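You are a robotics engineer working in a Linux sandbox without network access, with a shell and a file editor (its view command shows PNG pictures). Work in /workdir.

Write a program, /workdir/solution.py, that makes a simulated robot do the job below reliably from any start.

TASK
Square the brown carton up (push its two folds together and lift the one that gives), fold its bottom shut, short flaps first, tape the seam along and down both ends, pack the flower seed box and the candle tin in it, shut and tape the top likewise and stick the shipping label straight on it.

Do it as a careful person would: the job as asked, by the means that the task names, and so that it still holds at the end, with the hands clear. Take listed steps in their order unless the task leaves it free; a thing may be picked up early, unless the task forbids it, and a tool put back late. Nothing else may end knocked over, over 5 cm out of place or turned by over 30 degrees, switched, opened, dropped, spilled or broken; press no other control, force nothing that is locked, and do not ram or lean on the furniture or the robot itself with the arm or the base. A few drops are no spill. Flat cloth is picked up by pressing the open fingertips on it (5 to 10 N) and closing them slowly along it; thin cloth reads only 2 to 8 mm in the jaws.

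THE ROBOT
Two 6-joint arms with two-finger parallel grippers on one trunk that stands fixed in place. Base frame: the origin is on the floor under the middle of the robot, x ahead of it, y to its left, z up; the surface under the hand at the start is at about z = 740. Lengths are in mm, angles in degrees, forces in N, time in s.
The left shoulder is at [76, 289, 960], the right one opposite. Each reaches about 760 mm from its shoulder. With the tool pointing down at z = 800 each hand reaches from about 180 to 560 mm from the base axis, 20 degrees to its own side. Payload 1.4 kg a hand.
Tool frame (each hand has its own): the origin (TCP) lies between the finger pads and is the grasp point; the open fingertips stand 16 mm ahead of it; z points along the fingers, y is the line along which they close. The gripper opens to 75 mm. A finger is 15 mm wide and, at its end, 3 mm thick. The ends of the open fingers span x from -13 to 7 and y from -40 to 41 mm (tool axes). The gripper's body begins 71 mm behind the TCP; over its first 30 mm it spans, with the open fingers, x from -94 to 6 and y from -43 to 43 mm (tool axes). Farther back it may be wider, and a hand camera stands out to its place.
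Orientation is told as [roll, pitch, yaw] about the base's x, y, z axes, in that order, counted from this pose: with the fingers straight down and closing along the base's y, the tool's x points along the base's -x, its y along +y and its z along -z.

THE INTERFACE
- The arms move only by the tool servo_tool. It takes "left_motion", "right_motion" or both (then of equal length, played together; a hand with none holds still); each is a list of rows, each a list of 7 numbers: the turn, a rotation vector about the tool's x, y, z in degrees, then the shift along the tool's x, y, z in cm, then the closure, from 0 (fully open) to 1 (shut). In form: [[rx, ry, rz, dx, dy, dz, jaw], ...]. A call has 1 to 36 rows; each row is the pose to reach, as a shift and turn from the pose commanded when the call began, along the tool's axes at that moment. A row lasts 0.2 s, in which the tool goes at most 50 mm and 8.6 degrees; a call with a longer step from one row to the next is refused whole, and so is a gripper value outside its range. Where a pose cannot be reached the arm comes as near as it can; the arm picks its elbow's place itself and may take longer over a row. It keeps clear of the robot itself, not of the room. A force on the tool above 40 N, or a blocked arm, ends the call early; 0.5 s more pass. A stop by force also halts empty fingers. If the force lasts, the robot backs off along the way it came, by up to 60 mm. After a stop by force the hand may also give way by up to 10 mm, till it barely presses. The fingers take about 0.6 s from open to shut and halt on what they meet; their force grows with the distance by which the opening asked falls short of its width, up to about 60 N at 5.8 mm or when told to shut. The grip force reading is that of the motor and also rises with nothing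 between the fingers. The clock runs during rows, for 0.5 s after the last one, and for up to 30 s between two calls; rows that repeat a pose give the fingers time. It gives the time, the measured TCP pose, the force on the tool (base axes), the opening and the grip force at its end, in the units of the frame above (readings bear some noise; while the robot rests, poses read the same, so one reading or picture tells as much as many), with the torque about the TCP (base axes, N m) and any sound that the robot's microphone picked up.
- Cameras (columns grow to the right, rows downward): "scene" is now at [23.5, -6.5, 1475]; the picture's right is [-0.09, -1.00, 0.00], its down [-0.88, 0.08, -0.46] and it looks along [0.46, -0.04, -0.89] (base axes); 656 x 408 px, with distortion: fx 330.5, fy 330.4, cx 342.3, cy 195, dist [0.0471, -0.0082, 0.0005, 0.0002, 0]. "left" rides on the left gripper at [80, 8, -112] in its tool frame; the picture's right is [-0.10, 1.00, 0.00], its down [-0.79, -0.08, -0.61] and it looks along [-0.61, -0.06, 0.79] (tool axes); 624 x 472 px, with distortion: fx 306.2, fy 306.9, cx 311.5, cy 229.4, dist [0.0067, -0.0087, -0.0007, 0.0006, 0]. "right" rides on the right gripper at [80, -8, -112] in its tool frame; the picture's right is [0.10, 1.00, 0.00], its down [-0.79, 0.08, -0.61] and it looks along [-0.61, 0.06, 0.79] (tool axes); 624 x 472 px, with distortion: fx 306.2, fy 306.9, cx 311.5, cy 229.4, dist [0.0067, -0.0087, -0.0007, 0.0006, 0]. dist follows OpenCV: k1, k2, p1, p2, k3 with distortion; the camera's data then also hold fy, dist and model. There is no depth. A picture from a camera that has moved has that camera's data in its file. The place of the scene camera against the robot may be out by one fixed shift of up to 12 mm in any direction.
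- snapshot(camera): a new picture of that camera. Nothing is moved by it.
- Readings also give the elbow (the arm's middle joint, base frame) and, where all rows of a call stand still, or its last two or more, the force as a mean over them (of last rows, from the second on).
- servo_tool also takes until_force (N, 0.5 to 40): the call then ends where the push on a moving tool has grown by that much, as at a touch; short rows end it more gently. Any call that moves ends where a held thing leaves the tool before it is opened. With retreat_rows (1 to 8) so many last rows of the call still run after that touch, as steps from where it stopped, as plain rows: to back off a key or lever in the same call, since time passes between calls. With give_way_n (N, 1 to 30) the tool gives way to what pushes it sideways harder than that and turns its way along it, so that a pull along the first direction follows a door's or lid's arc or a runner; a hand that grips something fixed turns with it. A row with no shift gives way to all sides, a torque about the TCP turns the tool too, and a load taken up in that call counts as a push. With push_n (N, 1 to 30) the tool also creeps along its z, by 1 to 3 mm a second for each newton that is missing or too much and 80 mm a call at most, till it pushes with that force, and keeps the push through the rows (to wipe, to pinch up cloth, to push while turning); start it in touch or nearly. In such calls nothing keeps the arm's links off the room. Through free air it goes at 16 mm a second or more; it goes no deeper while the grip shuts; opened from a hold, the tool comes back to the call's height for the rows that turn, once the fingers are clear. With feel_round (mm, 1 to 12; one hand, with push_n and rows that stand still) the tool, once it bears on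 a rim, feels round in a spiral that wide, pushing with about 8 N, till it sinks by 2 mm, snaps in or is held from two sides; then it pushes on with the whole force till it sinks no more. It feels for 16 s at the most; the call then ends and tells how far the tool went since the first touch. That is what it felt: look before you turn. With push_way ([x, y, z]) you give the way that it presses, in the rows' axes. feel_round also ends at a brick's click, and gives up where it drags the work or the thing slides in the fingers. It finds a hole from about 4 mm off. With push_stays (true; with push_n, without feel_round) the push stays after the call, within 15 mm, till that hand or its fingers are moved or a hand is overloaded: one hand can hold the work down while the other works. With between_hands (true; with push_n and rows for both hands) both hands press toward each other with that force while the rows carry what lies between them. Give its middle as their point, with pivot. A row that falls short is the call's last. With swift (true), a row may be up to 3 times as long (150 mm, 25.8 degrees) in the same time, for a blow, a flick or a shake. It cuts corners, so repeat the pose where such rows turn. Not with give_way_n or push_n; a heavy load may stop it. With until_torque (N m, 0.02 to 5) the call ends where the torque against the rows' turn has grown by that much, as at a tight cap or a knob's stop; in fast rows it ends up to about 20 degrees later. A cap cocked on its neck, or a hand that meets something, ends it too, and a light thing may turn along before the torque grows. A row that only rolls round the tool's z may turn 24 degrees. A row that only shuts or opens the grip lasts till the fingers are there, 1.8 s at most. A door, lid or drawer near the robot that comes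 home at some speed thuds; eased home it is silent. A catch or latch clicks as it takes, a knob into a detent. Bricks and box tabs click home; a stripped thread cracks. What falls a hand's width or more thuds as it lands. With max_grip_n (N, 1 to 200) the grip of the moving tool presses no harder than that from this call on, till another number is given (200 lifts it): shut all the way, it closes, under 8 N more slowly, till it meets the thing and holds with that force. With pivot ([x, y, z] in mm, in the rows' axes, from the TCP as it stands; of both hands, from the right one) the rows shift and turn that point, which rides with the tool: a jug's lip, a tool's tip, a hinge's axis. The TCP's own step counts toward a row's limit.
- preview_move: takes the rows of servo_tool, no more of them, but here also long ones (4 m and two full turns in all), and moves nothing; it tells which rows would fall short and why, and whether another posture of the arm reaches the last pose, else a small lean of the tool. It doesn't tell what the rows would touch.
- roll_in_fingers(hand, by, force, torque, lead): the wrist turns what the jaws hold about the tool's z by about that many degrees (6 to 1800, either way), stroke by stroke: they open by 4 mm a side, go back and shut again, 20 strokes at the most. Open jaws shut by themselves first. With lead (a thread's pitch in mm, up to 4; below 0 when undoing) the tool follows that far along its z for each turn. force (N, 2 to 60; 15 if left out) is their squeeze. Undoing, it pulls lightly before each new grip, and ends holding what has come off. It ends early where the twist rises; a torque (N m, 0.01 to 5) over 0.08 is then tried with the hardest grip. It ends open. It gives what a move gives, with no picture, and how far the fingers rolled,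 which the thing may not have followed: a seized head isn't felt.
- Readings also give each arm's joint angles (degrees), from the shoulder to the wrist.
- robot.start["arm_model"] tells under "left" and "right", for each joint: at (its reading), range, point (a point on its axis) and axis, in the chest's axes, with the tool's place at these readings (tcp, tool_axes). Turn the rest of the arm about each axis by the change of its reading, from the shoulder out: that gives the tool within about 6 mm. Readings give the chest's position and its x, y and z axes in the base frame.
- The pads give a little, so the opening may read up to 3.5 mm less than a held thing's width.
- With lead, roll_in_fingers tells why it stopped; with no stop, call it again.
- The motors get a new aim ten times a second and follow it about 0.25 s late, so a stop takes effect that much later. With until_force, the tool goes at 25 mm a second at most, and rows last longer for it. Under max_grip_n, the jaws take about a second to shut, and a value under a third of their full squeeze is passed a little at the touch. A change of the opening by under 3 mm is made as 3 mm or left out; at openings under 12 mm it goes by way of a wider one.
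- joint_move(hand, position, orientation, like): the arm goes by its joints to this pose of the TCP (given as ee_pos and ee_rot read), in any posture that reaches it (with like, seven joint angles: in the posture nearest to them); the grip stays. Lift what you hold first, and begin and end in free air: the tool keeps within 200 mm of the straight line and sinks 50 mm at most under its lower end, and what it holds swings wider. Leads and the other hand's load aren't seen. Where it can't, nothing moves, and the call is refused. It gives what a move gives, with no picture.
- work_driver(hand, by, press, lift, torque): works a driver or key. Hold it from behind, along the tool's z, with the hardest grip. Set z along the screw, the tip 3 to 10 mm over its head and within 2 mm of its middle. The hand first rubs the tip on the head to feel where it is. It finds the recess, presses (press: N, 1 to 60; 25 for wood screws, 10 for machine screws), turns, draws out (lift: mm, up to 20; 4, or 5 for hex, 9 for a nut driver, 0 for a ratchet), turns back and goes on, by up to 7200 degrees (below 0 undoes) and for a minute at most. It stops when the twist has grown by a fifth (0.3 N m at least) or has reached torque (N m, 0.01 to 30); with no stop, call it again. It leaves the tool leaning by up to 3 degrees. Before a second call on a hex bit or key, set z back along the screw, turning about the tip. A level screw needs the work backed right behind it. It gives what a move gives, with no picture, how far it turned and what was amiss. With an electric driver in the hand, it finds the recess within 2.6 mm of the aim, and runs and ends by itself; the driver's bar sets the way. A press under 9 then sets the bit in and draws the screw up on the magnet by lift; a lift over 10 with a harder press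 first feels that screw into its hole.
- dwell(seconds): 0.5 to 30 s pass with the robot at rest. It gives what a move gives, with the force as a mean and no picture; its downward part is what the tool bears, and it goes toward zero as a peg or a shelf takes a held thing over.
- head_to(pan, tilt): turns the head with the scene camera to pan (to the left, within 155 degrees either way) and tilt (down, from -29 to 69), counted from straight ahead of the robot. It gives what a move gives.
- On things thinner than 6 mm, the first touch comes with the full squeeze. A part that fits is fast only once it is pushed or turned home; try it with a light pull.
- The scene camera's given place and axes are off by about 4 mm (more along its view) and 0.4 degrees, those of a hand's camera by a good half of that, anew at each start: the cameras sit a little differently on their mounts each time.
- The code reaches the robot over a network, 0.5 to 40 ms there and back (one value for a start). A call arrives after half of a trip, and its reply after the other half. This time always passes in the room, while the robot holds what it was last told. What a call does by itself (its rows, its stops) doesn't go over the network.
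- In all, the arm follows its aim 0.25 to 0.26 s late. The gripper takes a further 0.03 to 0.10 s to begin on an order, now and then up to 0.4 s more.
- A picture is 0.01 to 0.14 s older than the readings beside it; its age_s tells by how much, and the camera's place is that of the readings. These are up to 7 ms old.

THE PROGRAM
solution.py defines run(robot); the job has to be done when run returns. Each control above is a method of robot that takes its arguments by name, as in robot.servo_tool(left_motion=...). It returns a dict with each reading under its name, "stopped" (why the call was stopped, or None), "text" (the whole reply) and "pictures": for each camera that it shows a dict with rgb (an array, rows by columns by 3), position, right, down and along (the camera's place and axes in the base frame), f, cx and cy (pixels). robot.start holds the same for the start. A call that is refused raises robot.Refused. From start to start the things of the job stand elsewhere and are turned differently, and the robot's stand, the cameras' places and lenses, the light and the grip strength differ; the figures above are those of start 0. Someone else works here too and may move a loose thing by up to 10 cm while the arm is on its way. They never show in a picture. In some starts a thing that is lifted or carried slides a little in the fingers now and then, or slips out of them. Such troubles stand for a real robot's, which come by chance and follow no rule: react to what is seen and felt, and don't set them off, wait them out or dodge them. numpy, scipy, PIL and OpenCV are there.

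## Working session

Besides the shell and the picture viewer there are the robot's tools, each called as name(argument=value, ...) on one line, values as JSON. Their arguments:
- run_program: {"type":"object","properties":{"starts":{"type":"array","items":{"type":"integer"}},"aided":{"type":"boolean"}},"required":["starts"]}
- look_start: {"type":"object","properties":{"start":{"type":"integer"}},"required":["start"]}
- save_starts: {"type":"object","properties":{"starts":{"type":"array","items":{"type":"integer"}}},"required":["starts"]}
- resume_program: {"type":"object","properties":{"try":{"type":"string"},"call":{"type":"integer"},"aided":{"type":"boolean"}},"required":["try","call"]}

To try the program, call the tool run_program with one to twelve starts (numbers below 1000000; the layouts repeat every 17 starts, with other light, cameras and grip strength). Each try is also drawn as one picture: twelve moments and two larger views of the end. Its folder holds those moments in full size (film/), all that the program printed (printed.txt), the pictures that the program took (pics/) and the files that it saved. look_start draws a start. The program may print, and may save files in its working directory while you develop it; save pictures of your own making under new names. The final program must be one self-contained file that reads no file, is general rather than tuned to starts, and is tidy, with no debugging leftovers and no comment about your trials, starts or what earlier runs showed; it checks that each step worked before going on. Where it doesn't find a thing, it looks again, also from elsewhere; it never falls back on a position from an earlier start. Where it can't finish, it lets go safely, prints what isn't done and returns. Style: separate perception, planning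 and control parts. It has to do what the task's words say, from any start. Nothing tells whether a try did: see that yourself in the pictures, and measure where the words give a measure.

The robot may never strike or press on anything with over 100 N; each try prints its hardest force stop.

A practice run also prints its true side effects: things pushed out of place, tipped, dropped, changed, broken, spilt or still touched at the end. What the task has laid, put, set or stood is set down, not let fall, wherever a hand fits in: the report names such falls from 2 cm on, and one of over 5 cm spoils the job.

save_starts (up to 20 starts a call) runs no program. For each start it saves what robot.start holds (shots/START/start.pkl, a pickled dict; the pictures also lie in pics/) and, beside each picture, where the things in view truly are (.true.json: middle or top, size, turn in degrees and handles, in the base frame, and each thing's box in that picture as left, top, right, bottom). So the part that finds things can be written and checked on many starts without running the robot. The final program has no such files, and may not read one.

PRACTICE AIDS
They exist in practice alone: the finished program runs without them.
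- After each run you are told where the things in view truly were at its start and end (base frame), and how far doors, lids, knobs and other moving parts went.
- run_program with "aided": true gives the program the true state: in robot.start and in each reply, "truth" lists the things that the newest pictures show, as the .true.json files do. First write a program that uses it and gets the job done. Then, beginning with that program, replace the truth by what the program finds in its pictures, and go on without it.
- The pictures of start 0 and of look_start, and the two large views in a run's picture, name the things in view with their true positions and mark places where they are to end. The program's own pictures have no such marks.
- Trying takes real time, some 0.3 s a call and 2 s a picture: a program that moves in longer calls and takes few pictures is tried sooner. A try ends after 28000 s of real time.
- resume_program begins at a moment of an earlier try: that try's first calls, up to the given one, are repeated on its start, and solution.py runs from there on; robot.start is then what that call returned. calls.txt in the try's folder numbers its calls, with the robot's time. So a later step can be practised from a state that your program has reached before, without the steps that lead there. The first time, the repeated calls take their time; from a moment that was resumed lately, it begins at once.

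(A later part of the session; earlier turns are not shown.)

```bash
cd /workdir && sed -n 1,430p src/e_job.py
```

```text
# ========================================================================================= the job

class Taping:
    """One strip of tape: up the far wall, along the seam and down the near wall, the left hand holding the flaps."""

    def __init__(self, rig, carton, upright, obstacles, laid):
        self.rig, self.carton, self.obstacles = rig, carton, obstacles
        self.top, self.grip, self.bias = SHUT_TOP[upright], GUN_GRIP, np.zeros(3)
        self.stuck_at = LONG / 2 - laid

    def roller(self):
        return apply(inv(self.carton) @ self.rig.right.pose, self.rig.right.point)

    def roll(self, x, z, slope, push=(0, 0, 0), rows=2):
        """Moves the roller, z counted from the top, and steers it back to the seam; gives the sounds heard."""
        heard = len(self.rig.sounds)
        goal = gun_pose(self.carton, self.grip, x + self.bias[0], self.top + z + self.bias[2], slope, self.bias[1])
        self.rig.move(dict(right=goal), 10, 4, rows, push=dict(right=self.carton[:3, :3] @ vec(*push)))
        self.bias[1] = np.clip(self.bias[1] - 0.7 * self.roller()[1], -25, 25)
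        return self.rig.sounds[heard:]

    def hold(self, x, heading, pitch, lift):
        rig = self.rig
        block = carton_block(self.carton, self.top + lift - 25)
        rig.travel('left', straddle_pose(self.carton, x, self.top + lift, heading, pitch), [*self.obstacles, block], OPENING)
        rig.settle('left', tries=1)
        rig.move(dict(left=straddle_pose(self.carton, x, self.top + 2, heading, pitch)), 8, push=dict(left=-13 * Z))

    def let_go(self, *way):
        self.rig.move(dict(left=shift(0, 0, 6) @ self.rig.left.goal), rows=4, push=dict(left=0 * Z))
        self.rig.move(dict(left=list(way)), 20)

    def start(self, empty):
        """Brings the roller over the far end and sees where it truly is, as the gun sags and slides in the fingers."""
        rig = self.rig
        block = carton_block(self.carton, self.top + 50)
        rig.travel('right', gun_pose(self.carton, self.grip, 150, self.top + 25, 62), [*self.obstacles, block], gentle=True)
        rig.settle('right')
        view = rig.look(with_loads=True)
        gun = rig.right.pose @ inv(self.grip)
        off = find_roller(view, empty, gun)
        if off is None:
            raise Trouble('the tape gun does not sit well in the hand')
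        self.grip = slid_grip(self.grip, off @ gun[:3, 2])
        rig.right.point = apply(inv(self.grip), ROLLER)

    def far_wall(self):
        self.rig.move(dict(right=gun_pose(self.carton, self.grip, 142, self.top - 50, FAR_SLOPE)), 15)
        self.rig.settle('right')
        self.roll(122, -52, FAR_SLOPE, rows=3)
        self.roll(125, -52, FAR_SLOPE, (-4.5, 0, 0), 4)
        for z in (-42, -32, -22, -12):
            self.roll(125, z, FAR_SLOPE, (-4.5, 0, 0))
        self.bias[0] = np.clip(self.roller()[0] - 122.5, -12, 12)
        self.roll(127, -10, FAR_SLOPE, rows=4)
        self.roll(127, 16, FAR_SLOPE)

    def set_down(self, force):
        """Sets the roller on the top, a little before the tape's end."""
        x = self.stuck_at = float(np.clip(self.stuck_at + 12, -76, 102))
        self.roll(x, 16, top_slope(x))
        self.roll(x, 9, top_slope(x))
        self.roll(x, 9, top_slope(x), (0, 0, -force), 4)
        self.bias[2] = np.clip(self.roller()[2] - self.top - 7.5, -6, 6)
        return x

    def along(self, x, end):
        """Rolls along the top; where no tape is heard to come off for a while, it goes back and presses harder."""
        force = 5.0
        while x > end:
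            x = max(x - 12, end)
            if 'rip' in self.roll(x, 9, top_slope(x), (-1, 0, -force)):
                self.stuck_at = x
            elif self.stuck_at - x > 45:
                force += 2
                if force > 11:
                    raise Trouble('the tape does not come off the roll')
                self.roll(x, 18, top_slope(x), rows=3)
                x = self.set_down(force)
        return x

    def near_wall(self, slope):
        """Rolls down the near wall and tilts the gun till its blade cuts the tape."""
        self.rig.press(2, left=self.carton[:3, :3] @ vec(-3, 0, -13))
        self.bias[2] = np.clip(self.roller()[2] - self.top - 7.5, -8, 8)
        self.roll(-102, 16, slope, rows=4)
        for x, z in ((-133, 16), (-133, -17), (-120, -17)):
            self.roll(x, z, slope)
        heard = self.roll(-123, -18, slope, (4.5, 0, 0), 4)
        for z, tilt in [(z, 0) for z in (-26, -35, -44, -53, -60)] + [(-60, tilt) for tilt in range(4, 25, 4)]:
            heard += self.roll(-123, z, slope + tilt, (4.5, 0, 0))
            if 'snap' in heard and (z < -40 or heard.count('rip') > 2):
                break
        self.roll(-140, z + 5, slope + tilt, rows=4)
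        self.rig.move(dict(right=gun_pose(self.carton, self.grip, -160, self.top + 40, min(slope + tilt, 60))), 20)

    def lay(self, near_slope):
        """Lays the strip, or what is missing of it."""
        if self.stuck_at > 44:
            self.hold(-20, -35, 45, 75)
            if self.stuck_at > 100:
                self.far_wall()
            x = self.along(self.set_down(5), 56)
            self.let_go(straddle_pose(self.carton, -50, self.top + 50), straddle_pose(self.carton, -20, self.top + 80, y=150))
        else:
            x = self.set_down(5)
        x = self.along(x, -76)
        self.hold(58, -65, 40, 35)
        self.along(x, -100)
        self.near_wall(near_slope)
        self.let_go(straddle_pose(self.carton, 30, self.top + 70, -65, 40, 100))


class Job:
    """The steps of the job. Each looks first, acts if it has to, and is called again till it sees its aim reached."""
    HEAD = (-14, 54)
    STATES = dict(lying=(lying_shape, (85,), (10,), 160), inverted=(standing_shape(False), None, (3, 10, 10, 10), 256),
                  tumbled=(tumbled_shape, (), (), 230), upright=(standing_shape(True), None, (3, 10, 10, 10), 182))

    def __init__(self, robot):
        self.rig = Rig(robot)
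        self.items = make_items()
        self.poster, self.left_edge = on_table(640, -150, 0), 330.0
        self.feeder = self.gun = self.gun_home = self.table = self.places = self.view = None
        self.state, self.carton = 'flat', None
        self.flaps = (0, 0, 0)
        self.holding, self.rest, self.label_hand = {}, dict(PARK), None
        self.squeeze, self.creep = 15.0, 20.0
        self.strips = 0

    def steps(self):
        box, tin = self.items
        return [('look over the table', self.survey), ('calibrate', self.calibrate), ('plan the places', self.plan_places),
                (f'set the {box.name} aside', lambda: self.set_aside(box)), (f'set the {tin.name} aside', lambda: self.set_aside(tin)),
                ('bring the carton within reach', self.fetch), ('calibrate at the work place', self.calibrate),
                ('square the carton up', self.square), ('stand it bottom up', self.invert),
                ('fold the bottom shut', lambda: self.fold_end(False)), ('tape the bottom', lambda: self.tape_end(False)),
                ('turn the carton over', self.turn_over),
                (f'pack the {box.name}', lambda: self.pack(box)), (f'pack the {tin.name}', lambda: self.pack(tin)),
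                ('fold the top shut', lambda: self.fold_end(True)), ('tape the top', lambda: self.tape_end(True)),
                ('stick the label on', self.label)]

    # What is in the way, and looking.

    @property
    def tall(self):
        return [*poster_blocks(self.poster), wall_block(self.left_edge)]

    def carton_blocks(self):
        if self.carton is None:
            return []
        if self.state == 'flat':
            return [Block(self.carton.frame, (-112, -127, 0), (262, 127, 12))]
        height = self.STATES[self.state][3]
        if self.state in ('lying', 'tumbled'):
            half = 115 if self.state == 'lying' else 80
            return [Block(self.carton.frame, (-128, -half, 0), (128, half, height))]
        return [carton_block(self.carton.frame, height - 76 * (1 - sincos(min(self.flaps))[1]))]

    def in_transit(self):
        return [LOW_THINGS, *self.tall, *self.carton_blocks()]

    def fixtures(self):
        return [*self.tall, *feeder_blocks(self.feeder), *gun_blocks(self.gun), *BODY]

    def at_table(self, but=None):
        loose = [item.block() for item in self.items if item is not but and not item.packed]
        return [*self.fixtures(), *loose]

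    def go(self, hand, goal, gap=None, gentle=False):
        """Travels to a pose; the other arm makes way if it has to."""
        try:
            self.rig.travel(hand, goal, self.in_transit(), gap, gentle)
        except OutOfReach:
            self.park(OTHER[hand])
            self.rig.travel(hand, goal, self.in_transit(), gap, gentle)

    def park(self, *hands):
        for hand in sorted(hands or HANDS, key=lambda hand: -self.rig.arm[hand].goal[2, 3]):
            if apart(self.rig.arm[hand].goal, self.rest[hand]) > 40:
                self.view = None
                self.rig.travel(hand, self.rest[hand], self.in_transit(), gentle=self.rig.arm[hand].gripping)

    def overview(self):
        self.park()
        if self.view is None:
            self.view = self.rig.look()
        return self.view

    def find(self, name, finder, least=0.45):
        """Looks for a thing: from the head as it stands, then with the head turned."""
        seen = finder(self.overview())
        if seen.quality < least:
            for head in (self.HEAD, (12, 56), (-35, 52), (-10, 66)):
                self.rig.robot.head_to(pan=head[0], tilt=head[1])
                seen = finder(self.rig.look())
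                if seen.quality >= least:
                    break
            self.rig.robot.head_to(pan=self.HEAD[0], tilt=self.HEAD[1])
            self.view = None
        if seen.quality < least:
            raise Trouble(f'the {name} is not to be seen')
        return seen

    def observe(self, *states):
        """Finds the carton and tells in which of these states it is."""
        fits = {}

        def finder(view):
            for state in states:
                if state == 'flat':
                    fits[state] = find_flat_carton(view)
                    continue
                shape, extra, spread, _ = self.STATES[state]
                yaws, extra = (range(-120, 60, 12), (90, *self.flaps)) if extra is None else (range(-48, 49, 12), extra)
                fits[state] = find_carton(view, shape, self.carton.frame, yaws, extra, spread)
            return fits[max(states, key=lambda state: fits[state].pixels * (1.01 if state == self.state else 1))]

        self.carton = self.find('carton', finder)
        self.state = next(state for state in states if fits[state] is self.carton)
        return self.state

    def confirm(self):
        """With the hands about to touch the carton, checks that it still is where it was seen."""
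        seen, view = self.carton, self.rig.look()
        shape = flat_shape if self.state == 'flat' else lambda: self.STATES[self.state][0](*seen.extra)
        if Match(view, shape, seen.frame, 40).share_seen(shape(), seen.frame) < 0.4:
            return
        now = refine(view, shape, seen.frame)
        if now.quality < 0.3 or apart(now.frame, seen.frame) > 16:
            raise Trouble('the carton has been moved')

    def approach(self, hand, name, shape, frame, ready, gap):
        """Goes to a pose in a thing's frame and looks at the thing from there; gives the thing's frame."""
        for _ in range(3):
            self.go(hand, frame @ ready, gap)
            self.rig.settle(hand)
            seen = refine(self.rig.look(hand), shape, frame, margin=60)
            if seen.quality < 0.4:
                break
            found = pose(seen.frame[:3, 3], frame[:3, :3]) if shape is tin_shape else seen.frame
            if apart(found, frame) < 18:
                return found
            frame = found
        raise Trouble(f'the {name} has been moved')

    def descend(self, hand, name, shape, frame, grip):
        """Lowers the open hand round a thing, with a last look before the fingers pass its top."""
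        rig = self.rig
        rig.move({hand: shift(0, 0, 34) @ frame @ grip}, 15)
        rig.settle(hand, tries=1)
        seen = refine(rig.look(hand), shape, frame)
        if seen.quality < 0.35 or apart(seen.frame @ grip, frame @ grip, 0) > 12:
            raise Trouble(f'the {name} has been moved')
        for height in (11, 0):
            rig.move({hand: shift(0, 0, height) @ frame @ grip}, 10)
            if rig.arm[hand].lag[2] < -9:
                raise Trouble(f'the {hand} hand has come down on something')

    # Getting ready.

    def survey(self):
        self.rig.robot.head_to(pan=self.HEAD[0], tilt=self.HEAD[1])
        self.observe('flat')
        self.find_surroundings()
        return True

    def find_surroundings(self):
        poster = find_poster(self.overview())
        self.poster = poster.frame if poster.quality > 0.35 else self.poster
        self.left_edge = max(self.left_edge, find_left_edge(self.overview()))

    def calibrate(self):
        rig = self.rig
        self.observe('flat')
        before, views = self.carton.frame, []
        for hand in HANDS:
            for goal in viewing_poses(rig.arm[hand], apply(before, (75, 0, 10)), [*self.in_transit(), *BODY], 5):
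                try:
                    rig.travel(hand, goal, self.in_transit(), OPENING)
                except OutOfReach:
                    continue
                views.append(rig.look(hand))
            self.park()
        self.observe('flat')
        if apart(self.carton.frame, before) > 4:
            raise Trouble('the carton has been moved')
        calibration, agreeing = rig.calibration.extended([self.overview(), *views], before)
        if min(agreeing.count(hand) for hand in HANDS) < 3:
            raise Trouble('the pictures of the carton do not agree')
        rig.calibration = calibration
        for arm in rig.arm.values():
            arm.calibrate(calibration)
        self.view.T = calibration.camera(self.view)
        return True

    def plan_places(self):
        self.observe('flat')
        self.feeder = self.find('shipping label', find_feeder).frame
        self.gun = self.find('tape gun', find_gun).frame
        for item in self.items:
            item.frame = self.find(item.name, item.find).frame
        self.find_surroundings()
        loose = [apply(item.frame, item.shape()['thing'][0]) for item in self.items]
        self.table = TableMap(self.overview(), [apply(self.carton.frame, flat_shape()['card'][0]), *loose])
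        self.places = Places(self.rig.arm, self.table, self.fixtures(), self.items)
        return True

    # The two things to be packed.

    def best_grip(self, hand, item, frame, leans, rolls):
        grips = item.grips(leans, rolls)
        options = [[frame @ grip, frame @ above(grip)] for grip, _, _ in grips]
        obstacles = [TABLE_TOP, *self.at_table(item), *(self.carton_blocks() if self.state != 'flat' else [])]
        best, ease = best_of(self.rig.arm[hand], options, [0.05 * lean + 0.3 * abs(roll) for _, lean, roll in grips], OPENING, obstacles)
        return grips[best][0], ease

    def pick(self, hand, item, grip):
        rig = self.rig
        item.frame = self.approach(hand, item.name, item.shape, item.frame, above(grip), OPENING)
        self.descend(hand, item.name, item.shape, item.frame, grip)
        if abs(rig.grip(hand, item.force) - item.size[1] + 1.5) > 6:
            raise Trouble(f'the {item.name} is not between the fingers')
        self.holding[hand] = item, grip
        rig.arm[hand].carry(carried_balls(grip, item.balls()))
        rig.move({hand: shift(0, 0, 100) @ item.frame @ grip}, 15)

    def release(self, hand, gap):
        self.rig.jaws(hand, gap, 5)
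        self.rig.arm[hand].carry()
        del self.holding[hand]

    def free_spot(self, hand, item, grip):
        """A frame at the left of the table where this grip can set the thing down and the left hand take it again."""
        others = [other.frame[:3, 3] for other in self.items if other is not item and not other.packed]
        spots = [vec(x, y, TABLE) for x in range(240, 541, 20) for y in np.arange(self.places.busy_to + 25, 420, 20)]
        spots = [p for p in spots if all(math.dist(p, other) > 110 for other in others)]
        spots = sorted(spots, key=lambda p: 0.1 * math.dist(p[:2], (360, 220)) - min(self.table.room(p[None])[0], 60))[:40]
        frames = np.array([on_table(p[0], p[1], yaw) for p in spots for yaw in range(-180, 180, 20)])
        obstacles, balls = [TABLE_TOP, *self.at_table(item)], hand_balls(OPENING)
        down = comfort(self.rig.arm[hand], frames @ grip, balls, obstacles)
        again = np.max([comfort(self.rig.left, frames @ g, balls, obstacles) for g, _, _ in item.grips([item.lean], [0])[::3 if len(item.headings) > 2 else 1]], 0)
        room = np.minimum(self.table.room(frames[:, :3, 3]), 60)
        return frames[np.argmax(2 * np.minimum(down, 10) + 2 * np.minimum(again, 10) + 0.5 * room - 0.002 * np.arange(len(frames)))]

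    def put_down(self, hand):
        rig = self.rig
        item, grip = self.holding[hand]
        spot = self.free_spot(hand, item, grip)
        self.go(hand, shift(0, 0, 90) @ spot @ grip, gentle=True)
        rig.move({hand: shift(0, 0, 15) @ spot @ grip}, 15)
        rig.settle(hand)
        rig.move({hand: shift(0, 0, -1) @ spot @ grip}, 5)
        self.release(hand, OPENING)
        item.frame = spot
        rig.move({hand: shift(0, 0, 80) @ spot @ grip}, 20)

    def move_item(self, item):
        choices = {hand: self.best_grip(hand, item, item.frame, range(0, 51, 10), (0, -10, 10, -20, 20)) for hand in HANDS}
        hand = 'left' if choices['left'][1] > min(choices['right'][1], 4) - 1 else 'right'
        self.pick(hand, item, choices[hand][0])
        self.put_down(hand)

    def set_aside(self, item):
        item.frame = self.find(item.name, item.find).frame
        if item.frame[1, 3] > self.places.busy_to and self.best_grip('left', item, item.frame, [item.lean], [0])[1] > 5:
            return True
        self.move_item(item)
        return False

    def pack(self, item):
        rig = self.rig
        self.observe('upright')
        if item.packed:
            seen = item.find(self.overview())
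            inside = seen.frame is None or np.all(np.abs(apply(inv(self.carton.frame), seen.frame[:3, 3])[:2]) < (125, 100))
            item.packed = inside or seen.quality < 0.5
            return item.packed
        if not self.relocate(self.places.top_across):
            return False
        item.frame = self.find(item.name, item.find).frame
        grip, ease = self.best_grip('left', item, item.frame, [item.lean], [0])
        if ease < 2:
            self.move_item(item)
            return False
        self.pick('left', item, grip)
        way = [reach_in(facing(self.carton.frame, -90), *point) for point in item.way]
        self.go('left', way[0], gentle=True)
        rig.settle('left')
        self.confirm()
        for goal in way[1:]:
            rig.move(dict(left=goal), 10, 3)
            if rig.held_up('left', 14):
                raise Trouble(f'the {item.name} does not go in')
        self.release('left', item.size[1] + 7)
        item.packed = True
        rig.move(dict(left=way[-2::-1]), 12, 3)
        return False

    # From a flat carton to a tube that stands bottom up.

    def ready_to_square(self):
        frame = self.carton.frame
        room = comfort(self.rig.right, lift_pose(frame, 275, 0), hand_balls(7), self.at_table())
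        return apart(frame, self.places.flat, 200) < (32 if room > 1 else 12)

    def fetch(self):
        """Drags the flat carton to its place with a fingertip of each hand."""
        rig = self.rig
        self.observe('flat')
        start, goal = self.carton.frame, self.places.flat
        if self.ready_to_square():
            return True
        spots = dict(left=[(-50, 0), (-70, -50), (-85, -100)], right=[(200, 0), (220, 50), (235, 100)])
        styles = list(product(range(3), (65, 58, 50)))
        ease = {hand: np.array([comfort(arm, np.array([drag_pose(arm, frame, spots[hand][i], z, pitch) for frame in (start, goal) for z in (8, 60)]),
                                        hand_balls(0), self.at_table()).min() for i, pitch in styles]).reshape(3, 3)
                for hand, arm in rig.arm.items()}
        worth = {hand: np.minimum(e, 8) - (0, 1, 3) for hand, e in ease.items()}
        i = int(np.argmax(sum(w.max(1) for w in worth.values()) - (0, 0.5, 1)))

        def at(frame, z):
            return {hand: drag_pose(arm, frame, spots[hand][i], z, (65, 58, 50)[worth[hand][i].argmax()]) for hand, arm in rig.arm.items()}

        for hand in HANDS:
            self.go(hand, at(start, 60)[hand], 0)
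        rig.move(at(start, 22), 15)
        rig.settle(*HANDS)
        self.confirm()
        rig.move(at(start, 8), rows=4, push=dict(left=-4 * Z, right=-4 * Z))
```

```bash
cd /workdir && sed -n 431,850p src/e_job.py
```

```text
        extra = min(12 / np.linalg.norm(goal[:3, 3] - start[:3, 3]), 1.2)
        way = [at(frame, 8) for frame in line(start, blend(start, goal, 1 + extra), 10, 2.5)]
        rig.play({hand: [poses[hand] for poses in way] for hand in HANDS})
        rig.press(2, left=0 * Z, right=0 * Z)
        self.carton.frame = goal
        rig.move(at(goal, 70), 20)
        return False

    def square(self):
        """Pushes the two folds together, lifts the one that gives and bends the tube past square, as it springs back."""
        rig = self.rig
        if self.observe('flat', 'lying') == 'lying':
            corner, flat = self.carton.extra[0], self.carton.frame @ spin(-90)
            if corner > 80:
                return True
        elif not self.fetch():
            return False
        else:
            corner, flat = 0.0, self.carton.frame
        styles = list(product((45, 38, 52), (0, 12, 24, -12), (0, -15, -30)))
        options = [[stop_pose(flat, u, z, style) for u, z in ((-132, 60), (-113, 1), (-150, 3))] for style in styles]
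        costs = [0.1 * abs(tilt - 45) + 0.05 * abs(heading) + 0.05 * abs(v) for tilt, heading, v in styles]
        style = styles[best_of(rig.left, options, costs, 0, self.at_table())[0]]
        along = flat[:3, 0]

        def stop(u, z):
            return stop_pose(flat, u, z, style)

        def begin(out):
            return arc_pose(flat, corner - 8, 150, out) if corner else lift_pose(flat, 267 + out / 4, 2 * out - 28)

        self.go('left', stop(-132, 60), 0)
        self.go('right', begin(45), 7)
        rig.move(dict(left=stop(-127, 12), right=begin(20)), 15)
        rig.settle(*HANDS)
        self.confirm()
        rig.move(dict(left=stop(-127, 0), right=begin(20 if corner else 13.5)), 3, push=dict(left=-2 * Z, right=-1 * Z))
        if not corner:
            rig.move(dict(left=stop(-113, 1), right=lift_pose(flat, 264, -1)), rows=6,
                     push=dict(left=6 * along - 4 * Z, right=-6 * along - 2 * Z))
            rig.move(dict(left=stop(-113, 1), right=lift_pose(flat, 264, 10)), rows=4,
                     push=dict(left=self.squeeze * (along - 0.35 * Z), right=-self.squeeze * along))
            self.squeeze = min(self.squeeze + 4, 27)
        for angle, force in ((12, 12), (25, 6), (45, 3), (70, 1), (90, 0)):
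            if angle > corner:
                rig.move(dict(left=stop(-113, 1), right=arc_pose(flat, angle, np.interp(angle, (45, 90), (150, 143)))), 10,
                         push=dict(left=force * along - 4 * Z, right=-force * along))
        rig.move(dict(right=arc_pose(flat, 95, 141, 6)), rows=3, push=dict(right=-4 * Z))
        rig.move(dict(left=stop(-113, 2)), push=dict(left=0 * Z))
        rig.move(dict(left=stop(-150, 3)), 8)
        rig.move(dict(left=[stop(-190, 90), stop(-260, 150)]), 25)
        for angle in (110, 125, 137):
            rig.move(dict(right=arc_pose(flat, angle, 143)), 8, push=dict(right=-4 * Z if angle < 120 else -3 * Z))
        rig.dwell(17)
        rig.move(dict(right=[arc_pose(flat, angle, 143) for angle in (130, 115, 100, 90)]), 10, push=dict(right=-1 * Z))
        rig.move(dict(right=[arc_pose(flat, 80, 170), lift_pose(flat, 200, 200)]), 10, push=dict(right=0 * Z))
        self.state, self.carton.frame = 'lying', flat @ spin(90)
        return False

    def tip_up(self, goal, far, height):
        """Pinches the upper flap and tips the carton onto its far end; the flap stays in the hand."""
        rig = self.rig
        tipping = Tipping(self.carton.frame, goal, far, height)
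        self.go('right', flap_ready(tipping.frame, height, 55), 45)
        rig.move(dict(right=flap_ready(tipping.frame, height, 7)))
        rig.settle('right')
        self.confirm()
        rig.move(dict(right=[flap_ready(tipping.frame, height, 7, 55), tipping.at(0)]), 15)
        if not 1.5 < rig.grip('right', 15) < 7:
            raise Trouble('the flap is not between the fingers')
        rig.play(dict(right=[tipping.at(share) for share in np.linspace(0, 1, 25)[1:]]))
        rig.move(dict(right=shift(0, 0, -8) @ tipping.at(1)), 3)

    def leave_flap(self, hand):
        self.rig.jaws(hand, 25)
        self.rig.move({hand: shift(0, 0, 15) @ self.rig.arm[hand].goal @ shift(0, 0, -35)}, 20)

    def invert(self):
        if self.observe('lying', 'inverted') == 'inverted':
            return True
        self.tip_up(self.places.bottom_across @ spin(90), LONG_TIP, SHORT + CARD / 2)
        self.state, self.carton.frame = 'inverted', self.places.bottom_across
        self.leave_flap('right')
        return False

    # Shutting an end.

    def relocate(self, place):
        """Tells whether the carton is at a place; if not, takes it there by a standing flap."""
        rig, start = self.rig, self.carton.frame
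        if apart(start, facing(place, yaw_of(start))) < 22:
            return True
        turn = wrap(yaw_of(place) - yaw_of(start), 180)
        goals = [pose(place[:3, 3], start[:3, :3] @ rz(a)) for a in (turn, turn - math.copysign(180, turn)) if abs(a) < 120]
        choices = list(product(goals, flap_grips(self.state == 'upright')))
        options = [[start @ grip @ shift(0, 0, -55)] + [blend(start, goal, s) @ grip for s in np.linspace(0, 1, 7)]
                   + [goal @ grip @ shift(0, 0, -50)] for goal, grip in choices]
        best = {hand: best_of(arm, options, np.zeros(len(options)), 35, [*self.tall, *BODY], 20) for hand, arm in rig.arm.items()}
        hand = max(HANDS, key=lambda hand: best[hand][1])
        goal, grip = choices[best[hand][0]]
        self.go(hand, start @ grip @ shift(0, 0, -55), 35)
        rig.settle(hand)
        self.confirm()
        rig.move({hand: start @ grip}, 15)
        if not 1.5 < rig.grip(hand, 15) < 7:
            raise Trouble('the flap is not between the fingers')
        rig.play({hand: [frame @ grip for frame in line(start, goal, 10, 4.5)]})
        self.carton.frame = goal
        self.leave_flap(hand)
        return False

    def fold(self, short, upright):
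        """Folds two facing flaps at once and holds them a while, as the creases set slowly."""
        rig = self.rig
        fold = Folding(self.carton.frame, short, upright)
        R, force = fold.frame[:3, :3], 4.0 if short else 6.0
        for hand in HANDS[::-1]:
            self.go(hand, fold.ready(hand), fold.gap(0))
        rig.settle(*HANDS, tries=1)
        self.confirm()
        rig.move({hand: fold.at(hand, -12) for hand in HANDS})
        rig.settle(*HANDS)
        marks = [a for a in (-12, 0, 10, 20, 35, 50, 65, 90, 115, 140) if a < fold.end - 8] + [fold.end]
        for begin, end in zip(marks, marks[1:]):
            angles = np.linspace(begin, end, int((end - begin) / 5) + 1)[1:]
            push = {hand: R @ (vec(0, -side, -0.3) * force if end == 10 else rx(side * (end - begin)) @ R.T @ rig.arm[hand].push)
                    for hand, side in SIDE.items()}
            rig.play({hand: [fold.at(hand, a) for a in angles] for hand in HANDS}, {hand: fold.gap(angles) for hand in HANDS}, push)
            if end > 0 and rig.insist(*HANDS, most=force + 4) > 14:
                break
        else:
            rig.dwell(self.creep if short else 6)
        back = np.linspace(end, min(end, max(end / 2, 70)) - 5, 9)[1:]
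        rig.play({hand: [fold.at(hand, a) for a in back] for hand in HANDS}, push=dict(left=0 * Z, right=0 * Z))
        rig.move({hand: fold.ready(hand) for hand in HANDS}, 20)
        return end == fold.end

    def fold_end(self, upright):
        self.observe('upright' if upright else 'inverted')
        across, along = (self.places.top_across, self.places.top_along) if upright else (self.places.bottom_across, self.places.bottom_along)
        if self.flaps[1]:
            return min(self.carton.extra[2:]) > 25
        if not self.flaps[0]:
            if self.relocate(across) and self.fold(True, upright):
                self.flaps = (88, 0, 0)
        elif self.relocate(along):
            self.flaps = (88, 50, 50) if self.fold(False, upright) else (0, 0, 0)
            self.strips = 0
        return False

    def gun_stop(self):
        """The place beside the carton where the gun is turned upright and level again."""
        return on_table(390, self.carton.frame[1, 3] - 250, 0)

    def gun_ease(self, frames):
        return comfort(self.rig.right, shift(0, 0, 35) @ np.array(frames) @ GUN_GRIP, GUN_IN_HAND, [*self.tall, *self.carton_blocks(), *BODY])

    def gun_way(self):
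        """Hand poses that carry the gun level and low from its place toward the carton."""
        frames = np.array([self.gun_home, *line(self.gun_home, self.gun_stop(), 12, 2)])
        ease = self.gun_ease(frames)
        return list(shift(0, 0, 35) @ frames[:1 + np.argmax(np.r_[ease[1:] < min(ease[0], 6) - 1, True])] @ GUN_GRIP)

    def handy_near(self, gun):
        """The frame next to this one in which the gun is easiest to take."""
        steps = np.array(list(product((-18, 0, 18), (-18, 0, 18), range(-16, 17, 8))), float)
        frames = [on_table(*(place_of(gun) + step)) for step in steps]
        return frames[np.argmax(np.minimum(self.gun_ease(frames), 14) - 0.1 * np.linalg.norm(steps, axis=1))]

    def drag_gun(self, goal):
        """Drags the gun by its handle toward a frame, as far as one grip allows."""
        rig = self.rig
        frames = np.array([shift(0, 0, 80) @ self.gun, self.gun, *line(self.gun, goal, 8, 3)])
        ease = {hand: comfort(arm, frames @ HANDLE_GRIPS[:, None], hand_balls(55), [*self.tall, *self.carton_blocks(), *BODY])
                for hand, arm in rig.arm.items()}
        least = {hand: np.minimum.accumulate(ease[hand].clip(max=14), 1) for hand in HANDS}
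        hand, i = max(product(HANDS[::-1], range(len(HANDLE_GRIPS))), key=lambda c: least[c[0]][c[1]].clip(min=0).sum())
        grip, way = HANDLE_GRIPS[i], frames[2:][least[hand][i, 2:] > 2]
        if not len(way):
            raise Trouble('the tape gun is out of reach')
        self.grip_gun(hand, grip)
        rig.move({hand: way[-1] @ grip}, 8, 3)
        rig.insist(hand, most=8)
        rig.press(2, **{hand: 0 * Z})
        rig.jaws(hand, 55)
        rig.move({hand: shift(0, 0, 80) @ way[-1] @ grip}, 20)

    def fetch_gun(self):
        """Tells whether the gun lies so that it can be taken for taping; if not, drags it nearer."""
        self.gun = self.find('tape gun', find_gun).frame
        if self.gun_home is None:
            self.gun_home = self.handy_near(self.gun)
        if self.gun_ease(self.gun) > min(self.gun_ease(self.gun_home) - 5, 7):
            return True
        self.drag_gun(self.gun_home)
        return False

    def grip_gun(self, hand, grip):
        rig = self.rig
        self.gun = self.approach(hand, 'tape gun', gun_shape, self.gun, shift(0, 0, 80) @ grip, 55)
        self.descend(hand, 'tape gun', gun_shape, self.gun, grip)
        rig.settle(hand, tries=1)
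        if not 12 < rig.grip(hand, 200) < 28:
            raise Trouble('the tape gun is not between the fingers')

    def take_gun(self):
        rig = self.rig
        self.grip_gun('right', GUN_GRIP)
        self.holding['right'] = None, GUN_GRIP
        back = inv(GUN_GRIP)
        rig.right.carry(carried_balls(GUN_GRIP, GUN_BALLS), (*apply(back, (20, -5, 28)), 4.3), apply(back, ROLLER))
        rig.move(dict(right=shift(0, 0, 35) @ self.gun @ GUN_GRIP), 7)

    def carry_gun(self, way):
        """Joins a low way at its nearest pose and follows it."""
        rig = self.rig
        first = np.argmin([apart(rig.right.goal, T) for T in way])
        obstacles = [TABLE_TOP, *self.tall, *feeder_blocks(self.feeder), *self.carton_blocks()]
        rig.travel('right', way[first], obstacles, gentle=True)
        rig.play(dict(right=way[first:]))

    def put_gun_back(self):
        rig = self.rig
        goal = self.gun_home @ GUN_GRIP
        self.carry_gun(self.gun_way()[::-1])
        rig.settle('right')
        rig.move(dict(right=shift(0, 0, -1) @ goal), 5)
        rig.right.carry()
        rig.move(dict(right=goal), rows=2)
        self.release('right', 45)
        self.gun = self.gun_home
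        rig.move(dict(right=shift(0, 0, 80) @ goal), 20)

    def tape_end(self, upright):
        self.observe('upright' if upright else 'inverted')
        carton, empty = facing(self.carton.frame, 0), self.overview()
        laid = tape_length(empty, carton, SHUT_TOP[upright]) if self.strips and min(self.carton.extra[2:]) > 65 else 0
        if not self.fetch_gun():
            return False
        if laid > LONG + 35 and apart(self.gun, self.gun_home) < 25:
            return True
        if self.strips > 3:
            raise Trouble('the tape does not hold')
        self.take_gun()
        if laid <= LONG + 35:
            self.carry_gun(self.gun_way())
            taping = Taping(self.rig, carton, upright, [LOW_THINGS, *self.tall], laid)
            taping.start(empty)
            self.confirm()
            self.strips += 1
            self.flaps = (88, 75, 75)
            taping.lay(NEAR_SLOPE - 4 * (laid > LONG))
            self.flaps = (88, 90, 90)
        self.put_gun_back()
        return False

    # Turning the carton over.

    def tumble(self):
        """Lifts the carton between two pads by one end, so that it swings onto the other."""
        rig, carton = self.rig, facing(self.carton.frame, 0)

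        def at(*where):
            return {hand: tumble_pose(carton, hand, *where) for hand in HANDS}

        for hand in HANDS[::-1]:
            self.go(hand, at(-88, 195, 55, 18)[hand], OPENING)
        rig.move(at(-88, 115, 35, 12), 15)
        rig.settle(*HANDS)
        self.confirm()
        rig.move(at(-88, 115, 35, -2), rows=3)
        rig.move(at(-88, 115, 35), rows=4, push={hand: -4 * side * carton[:3, 1] for hand, side in SIDE.items()})
        for where in TUMBLE:
            rig.move(at(*where), 8, 3)
        rig.move(at(25, 198, 80, 3), rows=4, push=dict(left=0 * Z, right=0 * Z))
        rig.move(at(25, 205, 80, 15), 10)
        self.state, self.carton.frame = 'tumbled', carton @ shift(35, 0, 0)
        rig.move(at(15, 260, 70, 30), 20)

    def turn_over(self):
        self.flaps = (0, 0, 0) if self.state == 'upright' else self.flaps
        state = self.observe(*dict(inverted=('inverted',), tumbled=('tumbled', 'inverted'), upright=('upright', 'tumbled'))[self.state])
        if state == 'inverted':
            self.tumble()
        elif state == 'tumbled':
            middle, place = self.places.bottom_along, self.places.top_across
            self.tip_up(middle, CLOSED_END, LONG + CARD / 2)
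            grip = inv(middle) @ self.rig.right.goal
            self.state, self.carton.frame = 'upright', place
            self.rig.play(dict(right=[frame @ grip for frame in line(middle, place, 10, 4.5)]))
            self.leave_flap('right')
        return state == 'upright'

    # The label.

    def label_spot(self, hand):
        """The middle of this hand's half of the carton's top."""
        return facing(self.carton.frame, 0) @ shift(0, 25 * SIDE[hand], SHUT_TOP[True])

    def take_label(self):
        """Pinches the label where it overhangs its feeder and peels it off."""
        rig = self.rig
        self.feeder = self.find('shipping label', find_feeder).frame

        def ease(hand, camera):
            edge, over = self.feeder @ shift(-57, 0, FEEDER_TOP), self.label_spot(hand) @ shift(-49, 0, 0)
            poses = [label_pose(frame, x, z, pitch, camera) for frame, x, z, pitch in
                     ((edge, -35, 30, 34), (edge, 0, 4, 27), (edge, -50, 130, 30), (over, 0, 80, 30), (over, -35, 17, 30))]
            return comfort(rig.arm[hand], np.array(poses), hand_balls(26), [TABLE_TOP, *self.tall, *self.carton_blocks(), *BODY]).min()

        hand, camera = max(product(HANDS, (1, -1)), key=lambda choice: min(ease(*choice), 8) + SIDE[choice[0]] * 0.5)
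        self.feeder = self.approach(hand, 'shipping label', feeder_shape, self.feeder, label_pose(BASE, -90, FEEDER_TOP + 75, 45, camera), 26)
        edge = self.feeder @ shift(-57, 0, FEEDER_TOP)
        rig.move({hand: [label_pose(edge, -35, 30, 34, camera), label_pose(edge, -24, 6, 30, camera)]}, 20)
        rig.settle(hand)
        rig.move({hand: label_pose(edge, 0, 4, 27, camera)}, 8)
        rig.grip(hand, 15)
        rig.move({hand: [label_pose(edge, x, z, 30, camera) for x, z in ((-5, 10), (-15, 20), (-30, 40), (-45, 70), (-50, 130))]}, 6)
        rig.arm[hand].carry(np.array([(0, 0, 60, 45.0)]))
        self.label_hand = hand, camera
        self.rest[hand] = label_pose(on_table(420, self.carton.frame[1, 3] + 330 * SIDE[hand], 0), 0, 240, 30, camera)

    def lay_label(self):
        """Lowers the hanging label onto the top; the other hand pins it while the first lets go, then dabs it down."""
        rig = self.rig
        hand, camera = self.label_hand
        other, spot = OTHER[hand], self.label_spot(hand)
        over = spot @ shift(-49, 0, 0)

        def dab(x, y, z):
            return fingertip(spot, (x, y, z), dipped(70 * SIDE[hand], 62))

        def press(x, y):
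            rig.move({other: [dab(x, y, 20), dab(x, y, 0)]}, 10)
            rig.press(**{other: -5 * Z})

        def lift():
            rig.press(2, **{other: 0 * Z})
            rig.move({other: shift(0, 0, 20) @ rig.arm[other].goal}, 12)

        self.go(hand, label_pose(over, 0, 95, 30, camera), gentle=True)
        rig.settle(hand)
        self.confirm()
        rig.move({hand: label_pose(over, 0, 17, 30, camera)}, 6)
        rig.arm[hand].carry()
        self.rest, self.label_hand = dict(PARK), None
        rig.travel(other, dab(35, 0, 40), self.in_transit(), 0)
        rig.settle(other)
        press(35, 0)
        rig.jaws(hand, 14)
        rig.move({hand: [label_pose(over, x, z, 30, camera) for x, z in ((-10, 16), (-20, 15), (-35, 18))]}, 5)
        rig.move({hand: shift(-10, 60 * SIDE[hand], 35) @ rig.arm[hand].goal}, 12)
        self.park(hand)
        for x, y in ((10, 0), (-15, 0), (-42, 22), (-42, -22), (45, -22), (45, 22)):
            lift()
            press(x, y)
        lift()

    def label(self):
        self.observe('upright')
        carton = facing(self.carton.frame, 0)
        stuck = search(self.overview(), label_shape(SHUT_TOP[True]), [carton @ shift(x, y, 0) for x in range(-40, 41, 10) for y in range(-50, 51, 10)])
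        x, y, yaw = place_of(inv(carton) @ stuck.frame)
        if stuck.quality > 0.5 and abs(x) < 70 and abs(y) < 60:
            if abs(wrap(yaw, 180)) > 8:
                print('the label is not straight')
            return True
        self.lay_label() if self.label_hand else self.take_label()
        return False

    # Getting out of trouble.

    def withdraw(self):
        """Lifts the hands clear of the work and sets down what they hold."""
        rig = self.rig
        for hand, arm in rig.arm.items():
            if hand in self.holding and (arm.width < 8 or not arm.gripping):
                self.release(hand, OPENING)
            if apart(arm.pose, self.rest[hand]) > 60:
                arm.goal, arm.push = arm.pose, np.zeros(3)
                keep = hand in self.holding or self.rest[hand] is not PARK[hand]
                rig.move({hand: arm.pose}, rows=4, gaps=None if keep else {hand: max(arm.gap, min(arm.width + 12, OPENING))})
                rig.move({hand: shift(0, 0, 50) @ arm.goal @ shift(0, 0, -30)}, 15)
        for hand, (item, _) in list(self.holding.items()):
            self.put_down(hand) if item else self.put_gun_back()
        self.view = None
        self.park()

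    def attempt(self, step):
        troubles = 0
        for _ in range(9):
            try:
                if step():
                    return True
            except Trouble as trouble:
                print('trouble:', trouble)
                troubles += 1
                for _ in range(3):
                    try:
                        self.withdraw()
                        break
                    except Trouble as more:
                        print('trouble:', more)
                if troubles > 4:
                    break
        return False


def run(robot):
    job = Job(robot)
    steps = job.steps()
    for i, (_, step) in enumerate(steps):
        if not job.attempt(step):
            print('not done:', '; '.join(name for name, _ in steps[i:]))
            return
    print('done')
```

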